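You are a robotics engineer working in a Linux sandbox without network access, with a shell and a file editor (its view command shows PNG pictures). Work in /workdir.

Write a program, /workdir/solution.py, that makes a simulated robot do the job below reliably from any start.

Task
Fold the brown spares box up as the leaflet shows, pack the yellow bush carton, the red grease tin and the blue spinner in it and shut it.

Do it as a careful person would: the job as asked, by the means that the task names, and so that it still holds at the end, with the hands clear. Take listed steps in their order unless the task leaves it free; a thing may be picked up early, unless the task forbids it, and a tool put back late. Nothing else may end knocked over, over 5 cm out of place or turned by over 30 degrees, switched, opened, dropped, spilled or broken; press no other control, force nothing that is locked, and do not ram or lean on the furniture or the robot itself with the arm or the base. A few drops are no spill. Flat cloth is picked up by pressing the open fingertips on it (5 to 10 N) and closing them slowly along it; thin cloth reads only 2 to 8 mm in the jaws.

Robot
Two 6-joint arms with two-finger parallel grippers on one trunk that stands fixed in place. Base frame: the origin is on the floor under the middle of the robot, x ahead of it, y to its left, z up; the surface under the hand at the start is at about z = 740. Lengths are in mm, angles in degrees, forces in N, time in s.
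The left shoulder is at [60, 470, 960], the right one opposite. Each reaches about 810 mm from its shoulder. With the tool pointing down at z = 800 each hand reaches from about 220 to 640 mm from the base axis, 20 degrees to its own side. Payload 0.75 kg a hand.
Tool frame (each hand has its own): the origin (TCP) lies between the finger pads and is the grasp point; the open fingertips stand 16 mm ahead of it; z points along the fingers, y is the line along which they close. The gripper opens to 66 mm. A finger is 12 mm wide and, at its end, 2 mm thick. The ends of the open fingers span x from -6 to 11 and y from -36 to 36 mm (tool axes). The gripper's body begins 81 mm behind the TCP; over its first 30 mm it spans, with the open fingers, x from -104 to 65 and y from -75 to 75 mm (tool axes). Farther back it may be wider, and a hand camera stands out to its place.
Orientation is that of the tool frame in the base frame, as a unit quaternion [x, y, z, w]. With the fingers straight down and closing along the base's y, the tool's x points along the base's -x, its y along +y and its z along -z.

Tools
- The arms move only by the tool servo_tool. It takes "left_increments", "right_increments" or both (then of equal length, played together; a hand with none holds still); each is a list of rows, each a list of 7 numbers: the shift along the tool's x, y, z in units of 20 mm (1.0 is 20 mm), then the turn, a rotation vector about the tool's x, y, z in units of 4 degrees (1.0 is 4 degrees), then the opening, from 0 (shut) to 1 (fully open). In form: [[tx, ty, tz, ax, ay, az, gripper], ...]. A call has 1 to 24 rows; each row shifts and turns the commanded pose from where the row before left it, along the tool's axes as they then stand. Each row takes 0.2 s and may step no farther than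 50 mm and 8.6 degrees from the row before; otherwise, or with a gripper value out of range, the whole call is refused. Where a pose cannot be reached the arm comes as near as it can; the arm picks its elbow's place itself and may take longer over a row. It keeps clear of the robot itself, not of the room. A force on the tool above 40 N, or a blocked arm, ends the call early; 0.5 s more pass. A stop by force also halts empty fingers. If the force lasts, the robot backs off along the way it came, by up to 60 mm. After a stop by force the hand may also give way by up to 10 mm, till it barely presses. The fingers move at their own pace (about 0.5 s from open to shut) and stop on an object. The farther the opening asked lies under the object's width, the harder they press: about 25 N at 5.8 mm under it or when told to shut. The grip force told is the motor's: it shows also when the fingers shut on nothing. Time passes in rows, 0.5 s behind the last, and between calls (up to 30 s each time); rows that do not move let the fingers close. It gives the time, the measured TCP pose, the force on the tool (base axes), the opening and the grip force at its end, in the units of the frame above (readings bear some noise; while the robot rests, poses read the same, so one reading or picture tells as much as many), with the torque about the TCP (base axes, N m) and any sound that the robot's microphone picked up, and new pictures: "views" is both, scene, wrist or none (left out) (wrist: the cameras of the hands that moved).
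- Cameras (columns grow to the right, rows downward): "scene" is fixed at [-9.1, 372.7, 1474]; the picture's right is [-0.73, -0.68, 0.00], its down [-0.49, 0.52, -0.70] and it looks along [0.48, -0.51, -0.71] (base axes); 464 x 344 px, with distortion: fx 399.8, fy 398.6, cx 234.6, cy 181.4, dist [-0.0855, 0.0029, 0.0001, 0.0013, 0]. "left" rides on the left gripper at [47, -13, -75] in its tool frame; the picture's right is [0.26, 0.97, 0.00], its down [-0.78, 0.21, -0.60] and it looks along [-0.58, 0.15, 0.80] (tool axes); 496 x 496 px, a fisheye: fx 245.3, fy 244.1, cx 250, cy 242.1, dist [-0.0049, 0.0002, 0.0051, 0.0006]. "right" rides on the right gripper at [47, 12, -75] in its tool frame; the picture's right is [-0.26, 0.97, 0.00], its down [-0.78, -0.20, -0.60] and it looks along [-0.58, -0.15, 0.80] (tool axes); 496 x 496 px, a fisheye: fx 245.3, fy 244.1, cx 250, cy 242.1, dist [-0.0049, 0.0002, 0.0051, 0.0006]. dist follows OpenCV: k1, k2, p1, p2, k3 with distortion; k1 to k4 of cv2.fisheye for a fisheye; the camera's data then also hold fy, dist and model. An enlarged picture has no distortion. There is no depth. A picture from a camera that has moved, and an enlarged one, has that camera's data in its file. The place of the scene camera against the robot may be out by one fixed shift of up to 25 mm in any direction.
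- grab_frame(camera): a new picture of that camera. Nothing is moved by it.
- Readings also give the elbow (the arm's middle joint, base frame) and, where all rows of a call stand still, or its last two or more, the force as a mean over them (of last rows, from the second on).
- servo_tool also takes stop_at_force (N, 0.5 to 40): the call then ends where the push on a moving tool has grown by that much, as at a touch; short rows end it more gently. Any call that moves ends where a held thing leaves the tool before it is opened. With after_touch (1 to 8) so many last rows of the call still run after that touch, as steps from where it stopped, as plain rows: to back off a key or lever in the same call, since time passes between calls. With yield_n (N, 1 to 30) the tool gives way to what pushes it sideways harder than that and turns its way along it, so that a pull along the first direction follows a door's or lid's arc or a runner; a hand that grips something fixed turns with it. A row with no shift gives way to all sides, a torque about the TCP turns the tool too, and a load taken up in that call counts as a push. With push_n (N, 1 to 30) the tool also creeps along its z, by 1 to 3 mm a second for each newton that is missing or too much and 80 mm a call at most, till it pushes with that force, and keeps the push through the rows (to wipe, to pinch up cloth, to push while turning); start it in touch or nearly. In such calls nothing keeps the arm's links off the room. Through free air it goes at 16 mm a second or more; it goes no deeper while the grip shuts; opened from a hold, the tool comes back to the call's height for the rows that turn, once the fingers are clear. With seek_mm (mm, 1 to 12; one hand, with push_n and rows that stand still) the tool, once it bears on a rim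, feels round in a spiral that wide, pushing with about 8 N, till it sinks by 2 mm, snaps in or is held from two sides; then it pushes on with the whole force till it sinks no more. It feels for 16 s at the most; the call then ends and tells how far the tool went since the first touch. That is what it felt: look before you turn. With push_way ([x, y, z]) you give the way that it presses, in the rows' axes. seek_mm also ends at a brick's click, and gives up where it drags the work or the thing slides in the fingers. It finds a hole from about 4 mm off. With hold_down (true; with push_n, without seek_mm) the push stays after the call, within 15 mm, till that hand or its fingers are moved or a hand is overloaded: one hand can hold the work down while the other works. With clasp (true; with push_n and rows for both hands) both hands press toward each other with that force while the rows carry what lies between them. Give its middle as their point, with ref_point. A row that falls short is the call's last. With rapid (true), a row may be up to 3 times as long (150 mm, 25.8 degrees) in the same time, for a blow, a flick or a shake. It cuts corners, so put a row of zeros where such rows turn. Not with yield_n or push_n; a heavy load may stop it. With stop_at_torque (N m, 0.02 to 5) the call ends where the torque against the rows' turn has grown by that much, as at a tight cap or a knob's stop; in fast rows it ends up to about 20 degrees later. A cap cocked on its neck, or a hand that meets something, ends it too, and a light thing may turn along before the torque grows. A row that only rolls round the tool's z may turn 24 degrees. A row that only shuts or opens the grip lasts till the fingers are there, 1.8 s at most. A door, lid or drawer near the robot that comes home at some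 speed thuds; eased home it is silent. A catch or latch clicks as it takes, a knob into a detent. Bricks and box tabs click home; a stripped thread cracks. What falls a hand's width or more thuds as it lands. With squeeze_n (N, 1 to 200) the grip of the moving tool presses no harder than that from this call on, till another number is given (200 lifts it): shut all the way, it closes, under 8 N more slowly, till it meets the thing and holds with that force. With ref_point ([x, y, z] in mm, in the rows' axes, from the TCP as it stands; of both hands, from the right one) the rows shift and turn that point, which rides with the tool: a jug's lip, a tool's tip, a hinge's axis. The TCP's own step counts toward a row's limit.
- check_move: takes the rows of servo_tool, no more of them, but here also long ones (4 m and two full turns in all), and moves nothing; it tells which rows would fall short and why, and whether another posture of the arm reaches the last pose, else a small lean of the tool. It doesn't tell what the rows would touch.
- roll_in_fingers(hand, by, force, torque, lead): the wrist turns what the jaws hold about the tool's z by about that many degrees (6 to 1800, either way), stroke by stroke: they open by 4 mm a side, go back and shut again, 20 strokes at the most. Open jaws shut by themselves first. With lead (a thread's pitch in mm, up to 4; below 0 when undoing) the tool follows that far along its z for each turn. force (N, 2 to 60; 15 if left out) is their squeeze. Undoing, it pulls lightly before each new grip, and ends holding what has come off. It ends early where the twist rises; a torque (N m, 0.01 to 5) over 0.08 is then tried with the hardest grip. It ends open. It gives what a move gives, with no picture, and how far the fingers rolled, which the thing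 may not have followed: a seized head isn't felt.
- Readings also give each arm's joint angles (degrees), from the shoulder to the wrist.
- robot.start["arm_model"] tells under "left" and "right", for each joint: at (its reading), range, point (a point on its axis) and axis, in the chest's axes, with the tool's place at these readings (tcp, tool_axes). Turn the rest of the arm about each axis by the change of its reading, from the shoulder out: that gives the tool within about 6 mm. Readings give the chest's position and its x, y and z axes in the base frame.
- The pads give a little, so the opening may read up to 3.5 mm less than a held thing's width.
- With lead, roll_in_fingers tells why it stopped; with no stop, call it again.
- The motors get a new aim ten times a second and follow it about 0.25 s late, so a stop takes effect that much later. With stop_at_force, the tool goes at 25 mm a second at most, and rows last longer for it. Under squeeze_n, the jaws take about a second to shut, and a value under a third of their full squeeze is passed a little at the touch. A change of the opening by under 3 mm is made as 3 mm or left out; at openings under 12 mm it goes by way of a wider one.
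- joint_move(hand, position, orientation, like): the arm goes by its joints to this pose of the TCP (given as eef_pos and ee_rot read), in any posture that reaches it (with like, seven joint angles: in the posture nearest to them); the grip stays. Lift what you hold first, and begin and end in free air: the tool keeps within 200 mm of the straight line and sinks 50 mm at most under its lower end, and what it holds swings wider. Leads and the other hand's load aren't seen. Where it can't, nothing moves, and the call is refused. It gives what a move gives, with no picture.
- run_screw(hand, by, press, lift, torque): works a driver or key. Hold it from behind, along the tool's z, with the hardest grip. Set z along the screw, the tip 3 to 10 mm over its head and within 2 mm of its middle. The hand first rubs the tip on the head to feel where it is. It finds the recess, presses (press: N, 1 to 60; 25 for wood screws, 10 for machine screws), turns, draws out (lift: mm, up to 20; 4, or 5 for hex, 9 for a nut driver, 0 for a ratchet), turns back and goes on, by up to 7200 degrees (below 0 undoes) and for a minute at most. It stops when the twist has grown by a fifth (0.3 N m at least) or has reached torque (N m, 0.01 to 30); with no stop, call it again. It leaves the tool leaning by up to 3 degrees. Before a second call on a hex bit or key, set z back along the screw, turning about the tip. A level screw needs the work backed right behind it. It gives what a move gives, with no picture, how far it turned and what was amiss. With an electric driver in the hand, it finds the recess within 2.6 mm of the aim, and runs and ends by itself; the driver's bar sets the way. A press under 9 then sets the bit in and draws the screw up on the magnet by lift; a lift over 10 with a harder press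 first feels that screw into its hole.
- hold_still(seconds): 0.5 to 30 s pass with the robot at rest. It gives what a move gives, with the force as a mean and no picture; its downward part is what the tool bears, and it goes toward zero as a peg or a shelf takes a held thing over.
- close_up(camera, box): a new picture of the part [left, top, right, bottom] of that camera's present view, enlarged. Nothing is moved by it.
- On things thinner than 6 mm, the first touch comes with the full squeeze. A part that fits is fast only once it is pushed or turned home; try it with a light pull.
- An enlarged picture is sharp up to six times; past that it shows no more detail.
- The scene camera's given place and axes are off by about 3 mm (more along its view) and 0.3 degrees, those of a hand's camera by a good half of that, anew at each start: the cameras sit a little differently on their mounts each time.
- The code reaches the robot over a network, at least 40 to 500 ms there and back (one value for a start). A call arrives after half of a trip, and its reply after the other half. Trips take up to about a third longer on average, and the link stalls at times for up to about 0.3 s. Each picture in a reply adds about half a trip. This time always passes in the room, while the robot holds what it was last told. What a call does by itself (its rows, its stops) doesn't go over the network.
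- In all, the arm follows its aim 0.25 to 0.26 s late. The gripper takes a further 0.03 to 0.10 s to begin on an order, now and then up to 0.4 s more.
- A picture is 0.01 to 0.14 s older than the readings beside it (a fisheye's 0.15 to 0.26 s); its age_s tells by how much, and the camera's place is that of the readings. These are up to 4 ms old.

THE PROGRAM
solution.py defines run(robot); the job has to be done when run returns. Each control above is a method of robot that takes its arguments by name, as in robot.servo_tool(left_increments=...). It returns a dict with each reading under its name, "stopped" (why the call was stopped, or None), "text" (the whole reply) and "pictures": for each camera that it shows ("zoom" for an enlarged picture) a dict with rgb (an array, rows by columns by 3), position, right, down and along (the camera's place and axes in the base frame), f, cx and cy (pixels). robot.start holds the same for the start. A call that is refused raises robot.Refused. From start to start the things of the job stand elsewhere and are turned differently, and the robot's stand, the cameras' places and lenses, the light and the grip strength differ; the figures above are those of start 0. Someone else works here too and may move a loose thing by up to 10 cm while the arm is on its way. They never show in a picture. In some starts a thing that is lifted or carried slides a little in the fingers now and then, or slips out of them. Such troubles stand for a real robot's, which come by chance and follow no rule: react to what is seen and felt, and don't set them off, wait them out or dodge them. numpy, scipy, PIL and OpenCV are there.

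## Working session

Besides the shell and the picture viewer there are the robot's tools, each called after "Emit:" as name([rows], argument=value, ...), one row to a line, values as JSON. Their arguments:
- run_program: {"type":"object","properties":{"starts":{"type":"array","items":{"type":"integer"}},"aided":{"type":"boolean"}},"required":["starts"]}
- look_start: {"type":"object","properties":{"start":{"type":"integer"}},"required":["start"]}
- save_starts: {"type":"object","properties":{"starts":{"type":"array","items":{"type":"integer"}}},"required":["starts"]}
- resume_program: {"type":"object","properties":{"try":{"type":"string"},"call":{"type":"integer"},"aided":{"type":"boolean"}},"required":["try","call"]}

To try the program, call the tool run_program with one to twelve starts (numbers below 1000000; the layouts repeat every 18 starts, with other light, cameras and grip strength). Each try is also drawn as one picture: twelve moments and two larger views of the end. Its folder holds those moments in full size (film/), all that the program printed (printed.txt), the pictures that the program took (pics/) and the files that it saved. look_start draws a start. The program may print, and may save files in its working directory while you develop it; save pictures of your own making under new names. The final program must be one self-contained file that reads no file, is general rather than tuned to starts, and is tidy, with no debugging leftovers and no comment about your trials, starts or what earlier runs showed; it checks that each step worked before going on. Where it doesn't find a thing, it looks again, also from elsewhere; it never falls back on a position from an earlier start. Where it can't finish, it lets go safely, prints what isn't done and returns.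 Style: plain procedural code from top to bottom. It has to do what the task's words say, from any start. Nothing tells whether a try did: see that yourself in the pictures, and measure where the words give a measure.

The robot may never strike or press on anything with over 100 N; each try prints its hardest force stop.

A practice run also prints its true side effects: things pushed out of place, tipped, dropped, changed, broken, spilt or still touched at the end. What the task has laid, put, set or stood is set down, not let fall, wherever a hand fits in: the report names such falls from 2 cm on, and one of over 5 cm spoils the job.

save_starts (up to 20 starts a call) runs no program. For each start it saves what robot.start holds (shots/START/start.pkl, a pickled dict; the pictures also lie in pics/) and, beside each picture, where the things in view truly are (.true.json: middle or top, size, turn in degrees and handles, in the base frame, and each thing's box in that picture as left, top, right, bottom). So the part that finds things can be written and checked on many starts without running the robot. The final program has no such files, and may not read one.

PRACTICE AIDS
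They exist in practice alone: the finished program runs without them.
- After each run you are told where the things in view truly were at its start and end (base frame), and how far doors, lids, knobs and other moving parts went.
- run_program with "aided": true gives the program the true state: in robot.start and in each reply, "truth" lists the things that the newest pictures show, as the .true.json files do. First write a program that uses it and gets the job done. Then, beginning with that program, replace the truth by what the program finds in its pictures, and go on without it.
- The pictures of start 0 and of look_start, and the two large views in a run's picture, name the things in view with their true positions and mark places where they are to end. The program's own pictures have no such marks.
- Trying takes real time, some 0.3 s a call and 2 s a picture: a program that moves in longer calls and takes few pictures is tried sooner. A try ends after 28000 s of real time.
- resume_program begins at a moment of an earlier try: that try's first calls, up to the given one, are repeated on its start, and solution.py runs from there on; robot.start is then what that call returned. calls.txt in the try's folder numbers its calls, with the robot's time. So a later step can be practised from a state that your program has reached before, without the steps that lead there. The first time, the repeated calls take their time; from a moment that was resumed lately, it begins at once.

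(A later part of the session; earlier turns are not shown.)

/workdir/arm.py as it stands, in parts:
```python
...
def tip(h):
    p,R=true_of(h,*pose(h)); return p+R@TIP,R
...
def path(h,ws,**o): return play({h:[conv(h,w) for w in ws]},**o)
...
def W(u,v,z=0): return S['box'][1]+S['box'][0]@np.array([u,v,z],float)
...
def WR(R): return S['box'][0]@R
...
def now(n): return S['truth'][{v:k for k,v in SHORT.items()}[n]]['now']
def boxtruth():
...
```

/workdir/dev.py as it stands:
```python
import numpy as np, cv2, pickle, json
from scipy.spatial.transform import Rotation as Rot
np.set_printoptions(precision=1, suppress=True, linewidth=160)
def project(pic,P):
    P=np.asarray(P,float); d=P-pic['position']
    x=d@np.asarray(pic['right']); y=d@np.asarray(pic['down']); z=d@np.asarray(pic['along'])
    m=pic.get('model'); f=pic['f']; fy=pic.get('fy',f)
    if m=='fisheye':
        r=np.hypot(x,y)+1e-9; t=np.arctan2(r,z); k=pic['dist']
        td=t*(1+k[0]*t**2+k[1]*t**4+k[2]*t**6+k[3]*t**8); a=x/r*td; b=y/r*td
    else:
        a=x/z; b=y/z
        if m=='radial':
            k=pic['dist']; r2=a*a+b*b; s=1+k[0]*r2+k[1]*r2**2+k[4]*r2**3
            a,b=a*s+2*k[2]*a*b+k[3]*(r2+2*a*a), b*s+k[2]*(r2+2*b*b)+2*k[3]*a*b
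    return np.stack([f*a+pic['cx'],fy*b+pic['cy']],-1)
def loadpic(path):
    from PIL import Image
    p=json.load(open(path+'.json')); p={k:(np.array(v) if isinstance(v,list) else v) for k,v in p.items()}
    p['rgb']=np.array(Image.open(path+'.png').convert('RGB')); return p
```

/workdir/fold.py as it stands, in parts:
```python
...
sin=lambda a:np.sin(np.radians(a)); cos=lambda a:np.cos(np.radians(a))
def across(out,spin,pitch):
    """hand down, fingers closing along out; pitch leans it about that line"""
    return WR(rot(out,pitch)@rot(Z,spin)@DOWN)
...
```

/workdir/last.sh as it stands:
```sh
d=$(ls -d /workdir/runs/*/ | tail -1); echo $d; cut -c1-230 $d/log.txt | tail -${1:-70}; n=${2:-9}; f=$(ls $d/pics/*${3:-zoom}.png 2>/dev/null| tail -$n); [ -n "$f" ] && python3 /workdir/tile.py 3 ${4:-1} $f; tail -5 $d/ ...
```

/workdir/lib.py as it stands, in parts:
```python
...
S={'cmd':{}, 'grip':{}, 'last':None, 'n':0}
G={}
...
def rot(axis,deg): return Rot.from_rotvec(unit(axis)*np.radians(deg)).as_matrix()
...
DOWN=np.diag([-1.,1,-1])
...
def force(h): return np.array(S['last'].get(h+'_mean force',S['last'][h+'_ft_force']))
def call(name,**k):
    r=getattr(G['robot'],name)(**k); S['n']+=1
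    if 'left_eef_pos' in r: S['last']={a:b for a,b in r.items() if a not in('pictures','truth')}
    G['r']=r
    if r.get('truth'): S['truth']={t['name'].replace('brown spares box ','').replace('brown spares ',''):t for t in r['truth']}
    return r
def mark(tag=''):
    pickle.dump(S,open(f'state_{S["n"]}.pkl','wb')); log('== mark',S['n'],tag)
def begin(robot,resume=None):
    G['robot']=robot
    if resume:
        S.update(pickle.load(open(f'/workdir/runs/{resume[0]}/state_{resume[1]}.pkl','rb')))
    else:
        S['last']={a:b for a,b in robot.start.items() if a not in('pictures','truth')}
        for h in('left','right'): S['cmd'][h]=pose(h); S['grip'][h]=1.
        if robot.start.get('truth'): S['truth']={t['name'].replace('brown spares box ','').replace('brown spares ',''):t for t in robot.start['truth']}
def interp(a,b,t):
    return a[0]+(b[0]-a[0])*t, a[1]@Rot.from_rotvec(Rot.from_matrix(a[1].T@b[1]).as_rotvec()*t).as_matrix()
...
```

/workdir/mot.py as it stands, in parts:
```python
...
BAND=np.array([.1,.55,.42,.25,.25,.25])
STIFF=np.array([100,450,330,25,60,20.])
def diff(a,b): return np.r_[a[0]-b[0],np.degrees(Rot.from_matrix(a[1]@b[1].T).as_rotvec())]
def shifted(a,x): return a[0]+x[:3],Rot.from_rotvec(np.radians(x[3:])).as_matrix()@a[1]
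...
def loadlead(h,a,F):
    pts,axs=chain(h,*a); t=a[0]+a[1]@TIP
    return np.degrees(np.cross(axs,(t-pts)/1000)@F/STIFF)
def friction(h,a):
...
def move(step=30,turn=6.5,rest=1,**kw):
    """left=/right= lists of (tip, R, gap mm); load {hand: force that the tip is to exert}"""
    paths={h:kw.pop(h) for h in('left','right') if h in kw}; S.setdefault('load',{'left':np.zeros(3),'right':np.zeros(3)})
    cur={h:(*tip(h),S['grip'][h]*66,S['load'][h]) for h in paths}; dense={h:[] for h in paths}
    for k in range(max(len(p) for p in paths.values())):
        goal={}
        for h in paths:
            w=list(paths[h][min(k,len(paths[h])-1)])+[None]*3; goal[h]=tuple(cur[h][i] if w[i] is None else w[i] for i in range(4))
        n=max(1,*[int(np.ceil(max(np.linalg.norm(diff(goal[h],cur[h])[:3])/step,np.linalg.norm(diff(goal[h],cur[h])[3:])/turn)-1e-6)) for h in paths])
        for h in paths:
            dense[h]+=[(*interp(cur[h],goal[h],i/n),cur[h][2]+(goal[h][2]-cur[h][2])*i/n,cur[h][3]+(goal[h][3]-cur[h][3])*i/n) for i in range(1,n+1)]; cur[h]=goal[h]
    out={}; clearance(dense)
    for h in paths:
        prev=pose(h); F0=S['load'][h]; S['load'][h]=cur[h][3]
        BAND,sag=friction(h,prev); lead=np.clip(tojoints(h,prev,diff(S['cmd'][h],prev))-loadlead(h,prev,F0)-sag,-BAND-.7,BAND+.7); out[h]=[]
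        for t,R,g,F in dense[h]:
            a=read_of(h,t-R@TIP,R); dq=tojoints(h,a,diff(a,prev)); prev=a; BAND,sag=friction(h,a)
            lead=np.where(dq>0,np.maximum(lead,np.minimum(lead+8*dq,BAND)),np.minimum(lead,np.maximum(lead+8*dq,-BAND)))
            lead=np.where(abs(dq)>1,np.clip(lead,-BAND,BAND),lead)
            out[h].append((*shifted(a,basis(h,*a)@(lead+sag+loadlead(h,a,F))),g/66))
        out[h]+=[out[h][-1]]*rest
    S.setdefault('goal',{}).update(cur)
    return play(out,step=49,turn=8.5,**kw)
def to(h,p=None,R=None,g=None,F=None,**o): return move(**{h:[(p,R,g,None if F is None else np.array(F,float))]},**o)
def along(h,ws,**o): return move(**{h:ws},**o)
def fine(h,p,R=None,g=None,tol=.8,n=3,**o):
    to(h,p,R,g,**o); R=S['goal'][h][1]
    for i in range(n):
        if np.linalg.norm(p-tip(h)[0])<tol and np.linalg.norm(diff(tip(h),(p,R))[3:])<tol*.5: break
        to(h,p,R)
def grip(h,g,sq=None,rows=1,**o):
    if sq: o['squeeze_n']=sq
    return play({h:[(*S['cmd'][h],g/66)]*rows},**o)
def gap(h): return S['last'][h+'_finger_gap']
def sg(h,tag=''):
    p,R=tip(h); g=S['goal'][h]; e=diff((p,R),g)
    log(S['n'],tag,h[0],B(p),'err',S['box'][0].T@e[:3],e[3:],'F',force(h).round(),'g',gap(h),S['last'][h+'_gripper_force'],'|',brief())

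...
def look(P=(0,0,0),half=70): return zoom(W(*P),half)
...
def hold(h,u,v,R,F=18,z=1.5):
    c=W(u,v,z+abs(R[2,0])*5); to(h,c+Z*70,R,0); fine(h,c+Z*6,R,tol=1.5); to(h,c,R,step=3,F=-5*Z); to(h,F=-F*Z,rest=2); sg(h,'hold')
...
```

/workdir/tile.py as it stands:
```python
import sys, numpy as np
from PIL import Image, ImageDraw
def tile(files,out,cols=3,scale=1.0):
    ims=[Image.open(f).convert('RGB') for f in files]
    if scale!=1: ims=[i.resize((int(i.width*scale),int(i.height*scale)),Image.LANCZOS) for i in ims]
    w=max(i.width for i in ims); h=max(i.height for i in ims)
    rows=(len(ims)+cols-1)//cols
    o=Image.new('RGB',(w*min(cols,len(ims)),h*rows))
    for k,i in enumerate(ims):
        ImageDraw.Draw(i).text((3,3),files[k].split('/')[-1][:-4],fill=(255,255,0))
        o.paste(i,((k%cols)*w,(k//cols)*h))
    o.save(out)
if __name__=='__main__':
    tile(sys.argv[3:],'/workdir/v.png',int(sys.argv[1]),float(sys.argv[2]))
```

```bash
cd /workdir && python3 - <<'E'
s=open('mot.py').read()
s=s.replace("lead=np.where(abs(dq)>1,np.clip(lead,-BAND,BAND),lead)","lead+=(np.clip(lead,-BAND,BAND)-lead)*np.minimum(abs(dq),1)")
open('mot.py','w').write(s)
E
cat > sides.py <<'E'
from stage import *
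def lift(h,root,out,r,spin,pitch=0,N=15,up=7,a1=45,lean=4):
    """raise a flat panel by the friction of one pad on its edge"""
    R0=across(out,spin,pitch); root=W(*root,0); out=WR(np.array(out,float)); ax=np.cross(out,Z); R=rot(ax,-lean)@R0; y=rot(ax,-lean)@out
    off=-y*33+Z*(6*sin(abs(pitch))-.7); c=root+out*r+off
    to(h,c+out*12+Z*60,R,66); fine(h,c+out*12+Z*4,R,tol=1.2); along(h,[(c+out*10,R),(c+out*3,R)],step=3); sg(h,'beside')
    to(h,c-out*2,R,step=2); sg(h,'touch')
    along(h,[(c,R,None,-out*N*k) for k in(.3,.5,.75,1)]); sg(h,'press')
    for A in(np.linspace(2,20,7),np.linspace(24,a1,5)):
        along(h,[(root+rot(ax,a)@out*r+off,R,None,rot(ax,a)@(Z*up*np.interp(a,[0,12,25],[0,1,.45])-out*N*np.interp(a,[18,35],[1,.55]))) for a in A]); sg(h,'lift')
    p=tip(h)[0]; along(h,[(p,R,None,0*Z),(p+out*8+Z*4,R),(p+out*22+Z*10,R)],step=5); sg(h,'off')
def sweep(h,root,out,r,a0,a1,spin,pitch=0,dwell=20,lean=6,g=40):
    R0=across(out,spin,pitch); root=W(*root,0); out=WR(np.array(out,float)); ax=np.cross(out,Z); R=rot(ax,-lean)@R0; y=rot(ax,-lean)@out
    deep=min(11,r*sin(a0)-3); up=rot(ax,-lean-5)@Z; dz=Z*6*sin(abs(pitch))
    def at(a):
        e=rot(ax,a)@out; n=rot(ax,a)@Z
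        return root+(e*r-up*deep if a<85-lean else e*(r-deep))-n*1.5-y*g/2+dz,R,g
    c=at(a0)[0]; to(h,c+out*14+Z*25,R,g); fine(h,c+out*7,R,tol=1.2); sg(h,'beside'); to(h,c,R,step=3)
    for A in(np.linspace(a0,45,6),np.linspace(50,75,5),np.linspace(82,115,5),np.linspace(120,a1,6)):
        along(h,[(*at(a),rot(ax,a)@(Z*3.5-out*np.interp(a,[40,70],[6,0]))) for a in A]); sg(h,'fold')
    to(h,*at(a1)); sg(h,'fold')
    call('hold_still',seconds=dwell); sg(h,'held')
    along(h,[(*at(a),0*Z) for a in np.linspace(a1,70,8)]+[(at(70)[0]+Z*45,)]); sg(h,'off')
def release(h):
    to(h,F=0*Z); p,R=tip(h); to(h,p-R[:,2]*25+Z*50)
E
cat > solution.py <<'E'
import sys; sys.path.insert(0,'/workdir')
from sides import *
def run(robot):
    begin(robot,('030_start11',131))
    hold('left',45,25,WR(rot(X,-35)@DOWN),20); mark()
    lift('right',(-81.5,-25),-X,50.8,-90); mark()
    sweep('right',(-81.5,-25),-X,50.8,now('sN'),147,-90); look(); mark()
    to('right',W(0,-150,150)); release('left'); boxtruth()
    hold('left',-35,25,WR(rot(X,-30)@DOWN),20); mark()
    lift('right',(81.5,-35),X,50.8,-90,pitch=20); mark()
    sweep('right',(81.5,-35),X,50.8,now('sF'),147,-90,pitch=20); look(); mark()
E
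sed -i 's/def across(out,spin,pitch):/def across(out,spin,pitch):\n    if abs(out[0])>.5: out=X/' fold.py; sed -n 3,7p fold.py
```

```text
def across(out,spin,pitch):
    if abs(out[0])>.5: out=X
    """hand down, fingers closing along out; pitch leans it about that line"""
    return WR(rot(out,pitch)@rot(Z,spin)@DOWN)
def crack(h,root,out,r,d,spin,pitch=0,lean=45,sq=16,Fz=22,name='',dwell=0):
```

Emit:
resume_program(try="030_start11", call=131, aided=true)

```text
start 11: the program crashed; ended at 382 s after 45 calls; force stops 0; side effects: spares box is still touched; picture: runs/031_start11/film.png
truly, at the start (base frame, mm): brown spares box middle [402.0, -103.0, 749.0], turned -180.0 degrees; yellow bush carton middle [435.0, 186.0, 758.0], turned -17.0 degrees; brown spares box inside top [402.0, -105.0, 751.0], turned -180.0 degrees; red grease tin middle [329.0, 254.0, 755.0], turned -84.0 degrees; blue spinner middle [360.0, 171.0, 758.0], turned -111.0 degrees; brown spares box right side middle [295.0, -103.0, 749.0], turned to -0.0 degrees (shut 90.0, open 0.0); black work board middle [402.0, -150.0, 744.0], turned -90.0 degrees; brown spares box right front ear middle [295.0, 9.0, 749.0], turned to -0.0 degrees (shut 90.0, open 0.0); brown spares box front wall middle [402.0, 9.0, 749.0], turned to -0.0 degrees (shut 90.0, open 0.0); brown spares box right back ear middle [295.0, -215.0, 749.0], turned to 0.0 degrees (shut 90.0, open 0.0); brown spares box back wall middle [402.0, -216.0, 749.0], turned to -0.0 degrees (shut 90.0, open 0.0); brown spares box wall top middle [402.0, 38.0, 749.0], turned to 0.0 degrees (shut 90.0, open 0.0); brown spares box left side middle [509.0, -103.0, 749.0], turned to -0.0 degrees (shut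 90.0, open 0.0); brown spares box inner wall middle [402.0, 66.0, 749.0], turned to 0.0 degrees (shut 90.0, open 0.0); brown spares box left front ear middle [509.0, 9.0, 749.0], turned to -0.0 degrees (shut 90.0, open 0.0); purple plug middle [493.0, 341.0, 746.0], turned 90.0 degrees
truly, at the end (base frame, mm): brown spares box middle [406.0, -7.0, 749.0], turned -179.0 degrees; yellow bush carton middle [296.0, 446.0, 750.0], turned -90.0 degrees; brown spares box inside top [406.0, -9.0, 751.0], turned -179.0 degrees; red grease tin middle [299.0, 371.0, 750.0], turned -81.0 degrees; blue spinner middle [298.0, 288.0, 750.0], turned -110.0 degrees; brown spares box left side middle [513.0, -5.0, 749.0], turned to 0.0 degrees (shut 90.0, open 0.0); brown spares box right side middle [299.0, -9.0, 749.0], turned to 0.2 degrees (shut 90.0, open 0.0); brown spares box front wall middle [404.0, 105.0, 749.0], turned to 0.1 degrees (shut 90.0, open 0.0); brown spares box left back ear middle [515.0, -117.0, 749.0], turned to 0.0 degrees (shut 90.0, open 0.0); brown spares box right front ear middle [297.0, 104.0, 750.0], turned to 0.1 degrees (shut 90.0, open 0.0); brown spares box wall top middle [403.0, 134.0, 749.0], turned to -0.0 degrees (shut 90.0, open 0.0); brown spares box inner wall middle [403.0, 163.0, 750.0], turned to -0.0 degrees (shut 90.0, open 0.0); brown spares box back wall middle [408.0, -119.0, 749.0], turned to 0.0 degrees (shut 90.0, open 0.0); brown spares box left front ear middle [511.0, 107.0, 749.0], turned to 0.0 degrees (shut 90.0, open 0.0); brown spares box right back ear middle [301.0, -120.0, 750.0], turned to 0.0 degrees (shut 90.0, open 0.0); black work board middle [402.0, -150.0, 744.0], turned -90.0 degrees
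truly, parts that move: brown spares box right side turns from 90 (shut) to 0 (open) degrees: -0 at the start, -0 to 14 on the way, 0.2 at the end; brown spares box right front ear turns from 90 (shut) to 0 (open) degrees: -0 at the start, -0 to 0.1 on the way, 0.1 at the end; brown spares box front wall turns from 90 (shut) to 0 (open) degrees: -0 at the start, -0 to 0.1 on the way, 0.1 at the end; brown spares box right back ear turns from 90 (shut) to 0 (open) degrees: 0 at the start, 0 to 0 on the way, 0 at the end; brown spares box back wall turns from 90 (shut) to 0 (open) degrees: -0 at the start, -0 to -0 on the way, 0 at the end; brown spares box wall top turns from 90 (shut) to 0 (open) degrees: 0 at the start, 0 to 0 on the way, -0 at the end; brown spares box left side turns from 90 (shut) to 0 (open) degrees: -0 at the start, -0 to 0.9 on the way, 0 at the end; brown spares box inner wall turns from 90 (shut) to 0 (open) degrees: 0 at the start, 0 to 0 on the way, -0 at the end
Traceback (most recent call last):
  File "solution.py", line 11, in run
    sweep('right',(81.5,-35),X,50.8,now('sF'),147,-90,pitch=20); look(); mark()
    ~~~~~^^^^^^^^^^^^^^^^^^^^^^^^^^^^^^^^^^^^^^^^^^^^^^^^^^^^^^
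  File "/workdir/sides.py", line 18, in sweep
    c=at(a0)[0]; to(h,c+out*14+Z*25,R,g); fine(h,c+out*7,R,tol=1.2); sg(h,'beside'); to(h,c,R,step=3)
                 ~~^^^^^^^^^^^^^^^^^^^^^
  File "/workdir/mot.py", line 39, in to
    def to(h,p=None,R=None,g=None,F=None,**o): return move(**{h:[(p,R,g,None if F is None else np.array(F,float))]},**o)
                                                      ~~~~^^^^^^^^^^^^^^^^^^^^^^^^^^^^^^^^^^^^^^^^^^^^^^^^^^^^^^^^^^^^^^
  File "/workdir/mot.py", line 38, in move
    return play(out,step=49,turn=8.5,**kw)
  File "/workdir/lib.py", line 61, in play
    if G.get('strict',1) and (r['stopped'] and 'stop_at_force' not in o or 'out of reach' in r['text']): raise RuntimeError('fault')
                                                                                                         ^^^^^^^^^^^^^^^^^^^^^^^^^^^
RuntimeError: fault
```

```bash
cd /workdir && ./last.sh 60 3
```

```text
/workdir/runs/031_start11/
135 hold l [45.6 26.4  2.6] err [-0.   0.2 -0. ] [ 0.9 -1.  -0.7] F [-2.  0. 19.] g 0.0 18.9 | box[-0. -0.  0.] y-1 t0 
== mark 135 
139 beside r [-103.3  -24.1    2.5] err [-0.9  0.9  0.9] [ 0.3 -0.  -0.2] F [ -6. -11.   2.] g 66.0 0.1 | box[-0. -0.  0.] y-1 t0 
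140 touch r [-100.9  -23.9    2.3] err [-3.5  1.1  0.7] [-0.3  0.2  0.3] F [ -7. -12.   3.] g 66.0 0.1 | box[-0. -0.  0.] y-1 t0 
141 press r [-91.4 -24.8   3.4] err [8.  0.2 1.8] [-0.8 -2.8  2.6] F [-13.  -1.  -2.] g 66.0 0.3 | box[8. 2. 0.] y1 t0 
142 lift r [-82.8 -27.1  16.1] err [13.5 -2.1 -2.8] [-1.4 -2.7  2.5] F [-11.  -2. -10.] g 66.0 0.1 | box[15.  3.  0.] y2 t0 sN=14
143 lift r [-60.7 -33.4  38.8] err [23.8 -8.4  1.3] [-0.6 -2.5 -0.6] F [ 1.  1. -8.] g 66.0 0.1 | box[15.  3.  0.] y2 t0 
144 off r [-82.5 -33.   50.8] err [0.1 0.4 1.9] [-0.1 -0.  -0.4] F [ 7. 14. -4.] g 66.0 0.2 | box[15.  3.  0.] y2 t0 
== mark 144 
149 beside r [-121.1  -25.1    4.5] err [-1.1 -0.1  1. ] [-0.1 -0.  -0.3] F [ 3.  9. -5.] g 40.1 0.0 | box[15.  3.  0.] y2 t0 
151 fold r [-79.7 -29.3  42.3] err [19.5 -4.3  2.5] [-0.1 -1.7 -0.5] F [ 0.  0. -7.] g 40.1 0.0 | box[15.  3.  0.] y2 t0 
152 fold r [-66.1 -27.7  56.4] err [10.7 -2.7  2.8] [ 0.1 -1.1 -0.5] F [ -6. -11.   1.] g 40.1 0.1 | box[15.  3.  0.] y2 t0 
153 fold r [-31.3 -28.6  53.1] err [ 9.  -3.6  1.7] [ 0.1 -0.9 -0.7] F [ -8. -12.   1.] g 40.1 0.0 | box[15.  3.  0.] y2 t0 
   !! hands 14 low 116 platform-x 999
154 fold r [-12.9 -27.7  32. ] err [ 4.5 -2.7 -0.6] [-0.1 -0.3 -0.5] F [ -7. -10.   3.] g 40.1 0.0 | box[15.  2.  0.] y2 t0 
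   !! hands 14 low 116 platform-x 999
155 fold r [-14.1 -26.7  32.1] err [ 3.3 -1.7 -0.5] [-0.  -0.2 -0.3] F [-2. -4. -2.] g 40.1 0.1 | box[15.  2.  0.] y2 t0 
156 held r [-14.2 -25.6  33.8] err [ 3.2 -0.6  1.2] [ 0.2 -0.1 -0.3] F [-1. -1. -1.] g 40.1 0.1 | box[15.  2.  0.] y2 t0 
   !! hands 14 low 116 platform-x 999
157 off r [-82.8 -23.   99.7] err [-1.8  2.   2.5] [ 0.2  0.2 -0.2] F [-1.  1. -6.] g 40.1 0.2 | box[15.  2.  0.] y2 t0 
== mark 158 
166 hold l [-35.9  25.8   2.5] err [ 0.3 -0.3 -0.2] [ 0.3 -0.5 -0.6] F [-8.  8. 19.] g 0.0 18.7 | box[-0. -0.  0.] y2 t0 
== mark 166 
170 beside r [102.4 -34.3   4.8] err [-0.   0.7  1.1] [-0.1 -0.1  0.1] F [24. 17. -6.] g 66.0 0.1 | box[-0. -0.  0.] y2 t0 
171 touch r [ 98.  -33.7   4.9] err [0.6 1.3 1.3] [ 0.4 -0.5  0.3] F [25. 17. -7.] g 66.0 0.0 | box[-0. -0.  0.] y2 t0 
172 press r [ 96.4 -35.3   5.9] err [-3.  -0.3  2.2] [ 0.6  2.  -0.3] F [ -4. -12.   3.] g 66.0 0.1 | box[-1. -1.  0.] y2 t0 
173 lift r [52.  -5.  16.6] err [-44.4  30.   -4.4] [0.2 4.7 3.8] F [10.  8. -6.] g 66.0 0.1 | box[-3. -2.  0.] y1 t0 
174 lift r [ 59.5 -20.8  34.4] err [-25.   14.2  -5.2] [-0.4  2.9  2.1] F [19. 17. -7.] g 66.0 0.1 | box[-2. -2.  0.] y1 t0 
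175 off r [ 81.1 -20.9  45.1] err [-0.4 -0.1  0.7] [-0.1 -0.1 -0.2] F [-17. -13.   1.] g 66.0 0.1 | box[-2. -2.  0.] y1 t0 
== mark 175 
   >> 176 right hand out of reach, approached as far as the arm can: row 2 (row 2: joint 2 at its end (1 is at the shoulder); short by 17.0 mm and 1.0 degrees)
    return play(out,step=49,turn=8.5,**kw)
  File "/workdir/lib.py", line 61, in play
    if G.get('strict',1) and (r['stopped'] and 'stop_at_force' not in o or 'out of reach' in r['text']): raise RuntimeError('fault')
                                                                                                         ^^^^^^^^^^^^^^^^^^^^^^^^^^^
RuntimeError: fault
```

```bash
cd /workdir && python3 - <<'E'
s=open('mot.py').read()
s=s.replace("return np.degrees(np.cross(axs,(t-pts)/1000)@F/STIFF)","return np.degrees((np.cross(axs,(t-pts)/1000)@F[:3]+axs@six(F)[3:]/1000)/STIFF)")
s=s.replace("def diff(a,b)","def six(F): return np.r_[F,0,0,0][:6]\ndef at(r,F): return np.r_[F,np.cross(r,F)]\ndef diff(a,b)",1)
s=s.replace("S['grip'][h]*66,S['load'][h]) for h","S['grip'][h]*66,six(S['load'][h])) for h")
s=s.replace("goal[h]=tuple(cur[h][i] if w[i] is None else w[i] for i in range(4))","goal[h]=tuple(cur[h][i] if w[i] is None else six(w[i]) if i==3 else w[i] for i in range(4))")
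open('mot.py','w').write(s)
s=open('sides.py').read()
a=s.index('def lift'); b=s.index('def sweep')
s=s[:a]+'''def need(ok,why):
    if not ok: look(); raise RuntimeError(why)
def crack(h,root,out,r,spin,pitch=0,d=9,lean=42,sq=13,Fz=22,side=5):
    R0=across(out,spin,pitch); root=W(*root,0); out=WR(np.array(out,float)); ax=np.cross(out,Z); dz=5*sin(abs(pitch))
    def pose_(l,g,p): return p+rot(ax,l)@out*g/2,rot(ax,l)@R0
    inner=root-out*d+Z*(1.5+dz); g=min(r+d+4.5,66); c,R=pose_(-1.7,g,inner); down=at(-out*g/2,-Fz*Z)
    to(h,c+Z*60,R,g); fine(h,c+Z*4,R,n=4); along(h,[(c,R),(c,R,None,down*.3),(c,R,None,down)],step=2); sg(h,'down')
    for k in range(3):
        p,Q=tip(h); y=Q[:,1]*np.sign(Q[:,1]@out); log('   outer tip low by',-y[2]*g)
        if abs(y[2]*g+1.9)<.4: break
        to(h,c,R)
    g1=r+d-.5; inner=tip(h)[0]-y*g/2
    to(h,pose_(-1.7,g1,inner)[0],R,0,down+six(-out*side*.5),squeeze_n=sq,rest=3); sg(h,'pinch')
    need(abs(gap(h)-g1)<6,'no pinch')
    g1=gap(h); inner=tip(h)[0]-y*g1/2; d=g1-r+.5
    for L in(np.arange(1,14,3),np.arange(16,26,3),np.linspace(29,lean,4)):
        along(h,[(*pose_(l,d*cos(l)+np.sqrt(r*r-(d*sin(l+2))**2)-.5,inner),0,down+at(rot(ax,l)@out*g/2,rot(ax,l)@(Z*np.interp(l,[-2,12,25],[0,7,3])-out*side))) for l in L],rest=0); sg(h,'lean')
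    p,R=tip(h); y=rot(ax,lean)@out; to(h,p,R,F=0*Z); w=(66-gap(h))/2
    to(h,p+y*w+Z*3,R,66,squeeze_n=200,rest=2); sg(h,'open'); along(h,[(p+y*w-R[:,2]*20+Z*10,R),(p+Z*60,R0)]); sg(h,'off')
'''+s[b:].replace('lean=6,g=40','lean=1,g=60')
open('sides.py','w').write(s)
E
cat > solution.py <<'E'
import sys; sys.path.insert(0,'/workdir')
from sides import *
def run(robot):
    begin(robot,('031_start11',135))
    crack('right',(-81.5,-45),-X,50.8,-90); mark(); need(now('sN')>10,'flat'); boxtruth()
    sweep('right',(-81.5,-45),-X,50.8,now('sN'),147,-90); look(); mark()
    to('right',W(0,-150,150)); release('left'); boxtruth()
    hold('left',-35,35,WR(rot(X,-30)@DOWN),20); mark()
    crack('right',(81.5,-55),X,50.8,-90,pitch=22); mark(); need(now('sF')>10,'flat'); boxtruth()
    sweep('right',(81.5,-55),X,50.8,now('sF'),147,-90,pitch=22); look(); mark()
E
```

```text
(no output)
```

Emit:
resume_program(try="031_start11", call=135, aided=true)

```text
start 11: the program crashed; ended at 302 s after 9 calls; force stops 0; side effects: spares box is still touched; picture: runs/032_start11/film.png
truly, at the start (base frame, mm): brown spares box middle [402.0, -103.0, 749.0], turned -180.0 degrees; yellow bush carton middle [435.0, 186.0, 758.0], turned -17.0 degrees; brown spares box inside top [402.0, -105.0, 751.0], turned -180.0 degrees; red grease tin middle [329.0, 254.0, 755.0], turned -84.0 degrees; blue spinner middle [360.0, 171.0, 758.0], turned -111.0 degrees; brown spares box right side middle [295.0, -103.0, 749.0], turned to -0.0 degrees (shut 90.0, open 0.0); black work board middle [402.0, -150.0, 744.0], turned -90.0 degrees; brown spares box right front ear middle [295.0, 9.0, 749.0], turned to -0.0 degrees (shut 90.0, open 0.0); brown spares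 box front wall middle [402.0, 9.0, 749.0], turned to -0.0 degrees (shut 90.0, open 0.0); brown spares box right back ear middle [295.0, -215.0, 749.0], turned to 0.0 degrees (shut 90.0, open 0.0); brown spares box back wall middle [402.0, -216.0, 749.0], turned to -0.0 degrees (shut 90.0, open 0.0); brown spares box wall top middle [402.0, 38.0, 749.0], turned to 0.0 degrees (shut 90.0, open 0.0); brown spares box left side middle [509.0, -103.0, 749.0], turned to -0.0 degrees (shut 90.0, open 0.0); brown spares box inner wall middle [402.0, 66.0, 749.0], turned to 0.0 degrees (shut 90.0, open 0.0); brown spares box left front ear middle [509.0, 9.0, 749.0], turned to -0.0 degrees (shut 90.0, open 0.0); purple plug middle [493.0, 341.0, 746.0], turned 90.0 degrees
truly, at the end (base frame, mm): brown spares box middle [394.0, -6.0, 749.0], turned 179.0 degrees; yellow bush carton middle [296.0, 446.0, 750.0], turned -90.0 degrees; brown spares box inside top [394.0, -8.0, 751.0], turned 179.0 degrees; red grease tin middle [299.0, 371.0, 750.0], turned -81.0 degrees; blue spinner middle [298.0, 288.0, 750.0], turned -110.0 degrees; brown spares box right side middle [288.0, -5.0, 759.0], turned to 21.4 degrees (shut 90.0, open 0.0); brown spares box right back ear middle [287.0, -117.0, 759.0], turned to 0.0 degrees (shut 90.0, open 0.0); brown spares box left side middle [501.0, -8.0, 749.0], turned to 0.0 degrees (shut 90.0, open 0.0); brown spares box front wall middle [395.0, 106.0, 749.0], turned to 0.0 degrees (shut 90.0, open 0.0); brown spares box back wall middle [392.0, -118.0, 749.0], turned to 0.0 degrees (shut 90.0, open 0.0); brown spares box wall top middle [395.0, 135.0, 749.0], turned to 0.0 degrees (shut 90.0, open 0.0); black work board middle [402.0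, -150.0, 744.0], turned -90.0 degrees; brown spares box inner wall middle [396.0, 163.0, 749.0], turned to -0.0 degrees (shut 90.0, open 0.0); brown spares box left back ear middle [499.0, -119.0, 749.0], turned to 0.0 degrees (shut 90.0, open 0.0); brown spares box right front ear middle [290.0, 108.0, 759.0], turned to 0.0 degrees (shut 90.0, open 0.0); brown spares box right lid wing middle [294.0, -228.0, 749.0], turned to -0.0 degrees (shut 90.0, open 0.0)
truly, parts that move: brown spares box right side turns from 90 (shut) to 0 (open) degrees: -0 at the start, -0 to 49 on the way, 21.4 at the end; brown spares box right front ear turns from 90 (shut) to 0 (open) degrees: -0 at the start, -0 to -0 on the way, 0 at the end; brown spares box front wall turns from 90 (shut) to 0 (open) degrees: -0 at the start, -0 to -0 on the way, 0 at the end; brown spares box right back ear turns from 90 (shut) to 0 (open) degrees: 0 at the start, 0 to 0 on the way, 0 at the end; brown spares box back wall turns from 90 (shut) to 0 (open) degrees: -0 at the start, -0 to -0 on the way, 0 at the end; brown spares box wall top turns from 90 (shut) to 0 (open) degrees: 0 at the start, 0 to 0 on the way, 0 at the end; brown spares box left side turns from 90 (shut) to 0 (open) degrees: -0 at the start, -0 to -0 on the way, 0 at the end; brown spares box inner wall turns from 90 (shut) to 0 (open) degrees: 0 at the start, 0 to 0 on the way, -0 at the end
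Traceback (most recent call last):
  File "solution.py", line 5, in run
    crack('right',(-81.5,-45),-X,50.8,-90); mark(); need(now('sN')>10,'flat'); boxtruth()
    ~~~~~^^^^^^^^^^^^^^^^^^^^^^^^^^^^^^^^^
  File "/workdir/sides.py", line 19, in crack
    p,R=tip(h); y=rot(ax,lean)@out; to(h,p,R,F=0*Z); w=(66-gap(h))/2
                                    ~~^^^^^^^^^^^^^
  File "/workdir/mot.py", line 41, in to
    def to(h,p=None,R=None,g=None,F=None,**o): return move(**{h:[(p,R,g,None if F is None else np.array(F,float))]},**o)
                                                      ~~~~^^^^^^^^^^^^^^^^^^^^^^^^^^^^^^^^^^^^^^^^^^^^^^^^^^^^^^^^^^^^^^
  File "/workdir/mot.py", line 40, in move
    return play(out,step=49,turn=8.5,**kw)
  File "/workdir/lib.py", line 61, in play
    if G.get('strict',1) and (r['stopped'] and 'stop_at_force' not in o or 'out of reach' in r['text']): raise RuntimeError('fault')
                                                                                                         ^^^^^^^^^^^^^^^^^^^^^^^^^^^
RuntimeError: fault
```

```bash
cd /workdir && ./last.sh 60 3
```

```text
/workdir/runs/032_start11/
139 down r [-104.1  -45.4    0.9] err [ 0.5 -0.4  0.4] [-0.2 -0.1 -0.1] F [ 3.  3. 17.] g 66.0 0.0 | box[-0. -0.  0.] y-1 t0 
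   outer tip low by 1.9860722484267657
140 pinch r [-102.3  -45.6    0.7] err [-0.6 -0.2 -0.3] [-0.  -0.1 -0.1] F [-4. -5. 19.] g 62.1 12.0 | box[-0. -0.  0.] y-1 t0 
141 lean r [-100.9  -45.7    8.6] err [ 0.4  0.  -0.1] [-1.  -1.   0.3] F [-12.  -9.  15.] g 61.0 11.8 | box[-0.  1.  0.] y-1 t0 sN=17
142 lean r [-98.4 -45.7  14. ] err [ 0.3 -0.  -0.5] [-1.3 -2.   0.7] F [-14. -10.  22.] g 59.7 12.3 | box[-0.  1.  0.] y-1 t0 sN=30
   !! hands 4 low 45 platform-x 344
143 lean r [-92.8 -45.6  20.5] err [ 0.1  0.1 -0.7] [-1.6 -3.2  2.3] F [-13.  -9.  28.] g 56.4 11.6 | box[-0.  1.  0.] y-1 t0 sN=49
   !! hands 6 low 50 platform-x 352
   >> 144 stopped in row 2 (right hand): the held thing left the tool; the commanded pose is now the measured one
    return play(out,step=49,turn=8.5,**kw)
  File "/workdir/lib.py", line 61, in play
    if G.get('strict',1) and (r['stopped'] and 'stop_at_force' not in o or 'out of reach' in r['text']): raise RuntimeError('fault')
                                                                                                         ^^^^^^^^^^^^^^^^^^^^^^^^^^^
RuntimeError: fault
```

```bash
cd /workdir && python3 - <<'E'
s=open('sides.py').read()
s=s.replace("""to(h,p,R,F=0*Z); w=(66-gap(h))/2
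    to(h,p+y*w+Z*3,R,66,squeeze_n=200,rest=2);""","""w=(66-gap(h))/2; S['grip'][h]=1
    along(h,[(p+y*w,R,66,down*.3),(p+y*w+Z*3,R,66,0*Z)],squeeze_n=200,rest=2);""")
open('sides.py','w').write(s)
s=open('lib.py').read()
s=s.replace("if G.get('strict',1) and (r['stopped'] and","if G.get('strict',1) and (r['stopped'] and 'left the tool' not in r['text'] and")
open('lib.py','w').write(s)
E
cat > solution.py <<'E'
import sys; sys.path.insert(0,'/workdir')
from sides import *
def run(robot):
    begin(robot,('030_start11',131))
    hold('left',45,50,WR(rot(X,-35)@DOWN),20); mark()
    crack('right',(-81.5,-45),-X,50.8,-90,pitch=8); mark(); need(now('sN')>10,'flat'); boxtruth()
    sweep('right',(-81.5,-45),-X,50.8,now('sN'),147,-90,pitch=8); look(); mark()
    to('right',W(0,-150,150)); release('left'); boxtruth()
    hold('left',-35,50,WR(rot(X,-30)@DOWN),20); mark()
    crack('right',(81.5,-55),X,50.8,-90,pitch=22); mark(); need(now('sF')>10,'flat'); boxtruth()
    sweep('right',(81.5,-55),X,50.8,now('sF'),147,-90,pitch=22); look(); mark()
E
```

```text
(no output)
```

Emit:
resume_program(try="030_start11", call=131, aided=true)

```text
start 11: the program crashed; ended at 304 s after 15 calls; force stops 0; side effects: spares box is still touched; picture: runs/033_start11/film.png
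truly, at the start (base frame, mm): brown spares box middle [402.0, -103.0, 749.0], turned -180.0 degrees; yellow bush carton middle [435.0, 186.0, 758.0], turned -17.0 degrees; brown spares box inside top [402.0, -105.0, 751.0], turned -180.0 degrees; red grease tin middle [329.0, 254.0, 755.0], turned -84.0 degrees; blue spinner middle [360.0, 171.0, 758.0], turned -111.0 degrees; brown spares box right side middle [295.0, -103.0, 749.0], turned to -0.0 degrees (shut 90.0, open 0.0); black work board middle [402.0, -150.0, 744.0], turned -90.0 degrees; brown spares box right front ear middle [295.0, 9.0, 749.0], turned to -0.0 degrees (shut 90.0, open 0.0); brown spares box front wall middle [402.0, 9.0, 749.0], turned to -0.0 degrees (shut 90.0, open 0.0); brown spares box right back ear middle [295.0, -215.0, 749.0], turned to 0.0 degrees (shut 90.0, open 0.0); brown spares box back wall middle [402.0, -216.0, 749.0], turned to -0.0 degrees (shut 90.0, open 0.0); brown spares box wall top middle [402.0, 38.0, 749.0], turned to 0.0 degrees (shut 90.0, open 0.0); brown spares box left side middle [509.0, -103.0, 749.0], turned to -0.0 degrees (shut 90.0, open 0.0); brown spares box inner wall middle [402.0, 66.0, 749.0], turned to 0.0 degrees (shut 90.0, open 0.0); brown spares box left front ear middle [509.0, 9.0, 749.0], turned to -0.0 degrees (shut 90.0, open 0.0); purple plug middle [493.0, 341.0, 746.0], turned 90.0 degrees
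truly, at the end (base frame, mm): brown spares box middle [394.0, -7.0, 749.0], turned 179.0 degrees; yellow bush carton middle [296.0, 446.0, 750.0], turned -90.0 degrees; brown spares box inside top [394.0, -9.0, 751.0], turned 179.0 degrees; red grease tin middle [299.0, 371.0, 750.0], turned -81.0 degrees; blue spinner middle [298.0, 288.0, 750.0], turned -110.0 degrees; brown spares box front wall middle [396.0, 105.0, 749.0], turned to 0.0 degrees (shut 90.0, open 0.0); brown spares box left front ear middle [503.0, 104.0, 749.0], turned to 0.0 degrees (shut 90.0, open 0.0); brown spares box left side middle [502.0, -9.0, 749.0], turned to 0.1 degrees (shut 90.0, open 0.0); brown spares box wall top middle [396.0, 134.0, 749.0], turned to 0.0 degrees (shut 90.0, open 0.0); brown spares box right back ear middle [286.0, -118.0, 753.0], turned to 0.0 degrees (shut 90.0, open 0.0); brown spares box right side middle [287.0, -6.0, 753.0], turned to 7.7 degrees (shut 90.0, open 0.0); brown spares box inner wall middle [397.0, 162.0, 749.0], turned to -0.0 degrees (shut 90.0, open 0.0); brown spares box back wall middle [393.0, -119.0, 749.0], turned to 0.0 degrees (shut 90.0, open 0.0); black work board middle [402.0, -150.0, 744.0], turned -90.0 degrees; brown spares box right front ear middle [289.0, 107.0, 753.0], turned to 0.0 degrees (shut 90.0, open 0.0); brown spares box right lid wing middle [295.0, -229.0, 749.0], turned to -0.0 degrees (shut 90.0, open 0.0)
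truly, parts that move: brown spares box right side turns from 90 (shut) to 0 (open) degrees: -0 at the start, -0 to 24.8 on the way, 7.7 at the end; brown spares box right front ear turns from 90 (shut) to 0 (open) degrees: -0 at the start, -0 to -0 on the way, 0 at the end; brown spares box front wall turns from 90 (shut) to 0 (open) degrees: -0 at the start, -0 to -0 on the way, 0 at the end; brown spares box right back ear turns from 90 (shut) to 0 (open) degrees: 0 at the start, 0 to 0 on the way, 0 at the end; brown spares box back wall turns from 90 (shut) to 0 (open) degrees: -0 at the start, -0 to -0 on the way, 0 at the end; brown spares box wall top turns from 90 (shut) to 0 (open) degrees: 0 at the start, 0 to 0 on the way, 0 at the end; brown spares box left side turns from 90 (shut) to 0 (open) degrees: -0 at the start, -0 to 0.1 on the way, 0.1 at the end; brown spares box inner wall turns from 90 (shut) to 0 (open) degrees: 0 at the start, 0 to 0 on the way, -0 at the end
Traceback (most recent call last):
  File "solution.py", line 6, in run
    crack('right',(-81.5,-45),-X,50.8,-90,pitch=8); mark(); need(now('sN')>10,'flat'); boxtruth()
                                                            ~~~~^^^^^^^^^^^^^^^^^^^^^
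  File "/workdir/sides.py", line 3, in need
    if not ok: look(); raise RuntimeError(why)
                       ^^^^^^^^^^^^^^^^^^^^^^^
RuntimeError: flat
```

```bash
cd /workdir && ./last.sh 60 3
```

```text
/workdir/runs/033_start11/
135 hold l [44.8 51.7  2.4] err [ 0.1 -0.  -0.1] [ 0.9 -0.9 -1.1] F [-6.  5. 21.] g 0.0 18.9 | box[-0. -0.  0.] y-1 t0 
== mark 135 
139 down r [-105.3  -45.2    1.5] err [-0.7 -0.2  0.2] [0.  0.3 0.4] F [ 0.  1. 15.] g 66.0 0.0 | box[-0. -0.  0.] y-1 t0 
   outer tip low by 1.5597997133571493
140 pinch r [-103.3  -45.8    1.3] err [-0.5 -0.8 -0. ] [-0.4  0.1  0.5] F [-4. -3. 17.] g 59.7 12.8 | box[-0. -0.  0.] y-1 t0 
141 lean r [-104.1  -45.9    8.3] err [-1.7 -0.2 -0.5] [-0.5 -0.9  1. ] F [-9. -5. 12.] g 54.9 9.7 | box[-0. -0.  0.] y-1 t0 sN=15
142 lean r [-105.1  -46.    12.2] err [-5.  -0.4 -2.2] [-1.8 -2.   2.3] F [-14.  -8.  20.] g 49.3 12.1 | box[ 1. -0.  0.] y-1 t0 sN=25
143 lean r [-86.1 -54.1   4.9] err [  8.6  -8.5 -16.2] [-2.8 -3.6  1.2] F [-4. -4.  8.] g 4.5 0.0 | box[ 1. -0.  0.] y-1 t0 sN=8
144 open r [-109.2  -52.2   29.8] err [-0.3  1.9  1.4] [-0.3  0.1 -0.1] F [ 9. 10. -7.] g 66.0 0.0 | box[ 1. -0.  0.] y-1 t0 sN=8
145 off r [-86.8 -52.7  66.6] err [-0.7  1.4  1.7] [ 0.2  0.1 -0.1] F [ 7. 12. -5.] g 66.0 0.0 | box[ 1. -0.  0.] y-1 t0 sN=8
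== mark 145 
                                                            ~~~~^^^^^^^^^^^^^^^^^^^^^
  File "/workdir/sides.py", line 3, in need
    if not ok: look(); raise RuntimeError(why)
                       ^^^^^^^^^^^^^^^^^^^^^^^
RuntimeError: flat
```

```bash
cd /workdir && cat > solution.py <<'E'
import sys; sys.path.insert(0,'/workdir')
from sides import *
def run(robot):
    begin(robot,('030_start11',131)); h='right'
    for pitch in(0,20):
        R=across(X,-90,pitch); c=W(0,-45,1.5+5*sin(pitch))
        to(h,c+Z*40,R,66,squeeze_n=200); fine(h,c+Z*4,R); along(h,[(c,R),(c,R,None,-24*Z)],step=2); sg(h,'down')
        for sq in(4,6,8,10,12,14):
            grip(h,0,sq=sq,rows=5); a=gap(h); t=S['last']['time']; call('hold_still',seconds=2); log('  sq',sq,a,gap(h),S['last']['right_gripper_force'],force(h))
            if gap(h)<10: break
        S['grip'][h]=gap(h)/66; to(h,F=0*Z); to(h,c+Z*30)
E
```

```text
(no output)
```

Emit:
resume_program(try="030_start11", call=131, aided=true)

```text
start 11: the program ran to its end; ended at 360 s after 36 calls; force stops 0; side effects: none; picture: runs/034_start11/film.png
truly, at the start (base frame, mm): brown spares box middle [402.0, -103.0, 749.0], turned -180.0 degrees; yellow bush carton middle [435.0, 186.0, 758.0], turned -17.0 degrees; brown spares box inside top [402.0, -105.0, 751.0], turned -180.0 degrees; red grease tin middle [329.0, 254.0, 755.0], turned -84.0 degrees; blue spinner middle [360.0, 171.0, 758.0], turned -111.0 degrees; brown spares box right side middle [295.0, -103.0, 749.0], turned to -0.0 degrees (shut 90.0, open 0.0); black work board middle [402.0, -150.0, 744.0], turned -90.0 degrees; brown spares box right front ear middle [295.0, 9.0, 749.0], turned to -0.0 degrees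 (shut 90.0, open 0.0); brown spares box front wall middle [402.0, 9.0, 749.0], turned to -0.0 degrees (shut 90.0, open 0.0); brown spares box right back ear middle [295.0, -215.0, 749.0], turned to 0.0 degrees (shut 90.0, open 0.0); brown spares box back wall middle [402.0, -216.0, 749.0], turned to -0.0 degrees (shut 90.0, open 0.0); brown spares box wall top middle [402.0, 38.0, 749.0], turned to 0.0 degrees (shut 90.0, open 0.0); brown spares box left side middle [509.0, -103.0, 749.0], turned to -0.0 degrees (shut 90.0, open 0.0); brown spares box inner wall middle [402.0, 66.0, 749.0], turned to 0.0 degrees (shut 90.0, open 0.0); brown spares box left front ear middle [509.0, 9.0, 749.0], turned to -0.0 degrees (shut 90.0, open 0.0); purple plug middle [493.0, 341.0, 746.0], turned 90.0 degrees
truly, at the end (base frame, mm): brown spares box middle [394.0, -6.0, 749.0], turned 179.0 degrees; yellow bush carton middle [296.0, 446.0, 750.0], turned -90.0 degrees; brown spares box inside top [394.0, -8.0, 751.0], turned 179.0 degrees; red grease tin middle [299.0, 371.0, 750.0], turned -81.0 degrees; blue spinner middle [298.0, 288.0, 750.0], turned -110.0 degrees; brown spares box back wall middle [393.0, -118.0, 749.0], turned to -0.0 degrees (shut 90.0, open 0.0); black work board middle [402.0, -150.0, 744.0], turned -90.0 degrees; brown spares box left side middle [501.0, -7.0, 750.0], turned to 0.0 degrees (shut 90.0, open 0.0); brown spares box left back ear middle [500.0, -119.0, 750.0], turned to 0.0 degrees (shut 90.0, open 0.0); brown spares box right side middle [287.0, -5.0, 750.0], turned to 0.0 degrees (shut 90.0, open 0.0); brown spares box right back ear middle [286.0, -117.0, 750.0], turned to 0.0 degrees (shut 90.0, open 0.0); brown spares box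 front wall middle [395.0, 106.0, 750.0], turned to 0.1 degrees (shut 90.0, open 0.0); brown spares box lid middle [392.0, -225.0, 750.0], turned to 0.0 degrees (shut 90.0, open 0.0); brown spares box wall top middle [396.0, 135.0, 750.0], turned to 0.0 degrees (shut 90.0, open 0.0); brown spares box left lid wing middle [489.0, -230.0, 750.0], turned to 0.0 degrees (shut 90.0, open 0.0); brown spares box left front ear middle [502.0, 105.0, 750.0], turned to 0.0 degrees (shut 90.0, open 0.0)
truly, parts that move: brown spares box right side turns from 90 (shut) to 0 (open) degrees: -0 at the start, -0 to -0 on the way, 0 at the end; brown spares box right front ear turns from 90 (shut) to 0 (open) degrees: -0 at the start, -0 to -0 on the way, 0 at the end; brown spares box front wall turns from 90 (shut) to 0 (open) degrees: -0 at the start, -0 to 0.1 on the way, 0.1 at the end; brown spares box right back ear turns from 90 (shut) to 0 (open) degrees: 0 at the start, 0 to 0 on the way, 0 at the end; brown spares box back wall turns from 90 (shut) to 0 (open) degrees: -0 at the start, -0 to -0 on the way, -0 at the end; brown spares box wall top turns from 90 (shut) to 0 (open) degrees: 0 at the start, 0 to 0 on the way, 0 at the end; brown spares box left side turns from 90 (shut) to 0 (open) degrees: -0 at the start, -0 to -0 on the way, 0 at the end; brown spares box inner wall turns from 90 (shut) to 0 (open) degrees: 0 at the start, 0 to 0 on the way, 0 at the end
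```

```bash
cd /workdir && ./last.sh 60 3
```

```text
/workdir/runs/034_start11/
137 down r [ -0.5 -44.7   1.8] err [-0.5  0.3  0.3] [-0.2  0.1 -0.2] F [ 4.  3. 20.] g 66.0 0.1 | box[-0. -0.  0.] y-1 t0 
  sq 4 57.0 56.8 2.5 [-5.3 -7.1 21. ]
  sq 6 56.6 56.6 5.2 [-5.  -5.3 20.7]
  sq 8 55.2 55.2 5.6 [-4.8 -5.4 20.4]
  sq 10 41.7 26.6 6.8 [-5.5 -5.9 20.9]
  sq 12 0.9 0.0 20.2 [ 0.4  1.8 20.2]
155 down r [ -0.7 -45.4   3.7] err [-0.7 -0.4  0.5] [-0.8 -0.1  0.2] F [-1. -0. 18.] g 65.5 0.0 | box[1. 1. 0.] y-1 t0 
  sq 4 63.5 63.5 2.5 [-2.1 -0.5 17.1]
  sq 6 62.3 62.3 4.5 [-2.9 -0.6 17.6]
  sq 8 59.6 56.5 7.0 [-0.2  1.3 19.3]
  sq 10 49.8 37.1 6.4 [-3.1 -1.1 18.4]
  sq 12 25.0 0.0 20.7 [-4.1 -2.6 19.2]
```

```bash
cd /workdir && python3 - <<'E'
s=open('sides.py').read()
a=s.index("    for L in(np.arange(1,14,3)"); b=s.index("    p,R=tip(h); y=rot(ax,lean)")
s=s[:a]+'''    for L,q in((np.arange(1,17,3),sq),(np.linspace(20,lean,6),sq*.7)):
        k=lambda l:np.interp(l,[14,24],[1,.65])
        along(h,[(*pose_(l,d*cos(l)+np.sqrt(r*r-(d*sin(l+2))**2)-.5,inner),0,down*k(l)+at(rot(ax,l)@out*g/2,rot(ax,l)@(Z*np.interp(l,[-2,12,25],[0,7,3])-out*side*k(l)))) for l in L],rest=0,squeeze_n=q); sg(h,'lean')
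'''+s[b:]
s=s.replace("sq=13,Fz=22,side=5","sq=13,Fz=26,side=10").replace("six(-out*side*.5)","six(-out*side*.8)")
open('sides.py','w').write(s)
E
cp runs/033_start11/solution.py solution.py; sed -i "s/begin(robot,('030_start11',131))/begin(robot,('033_start11',135))/; /hold('left',45/d" solution.py
```

```text
(no output)
```

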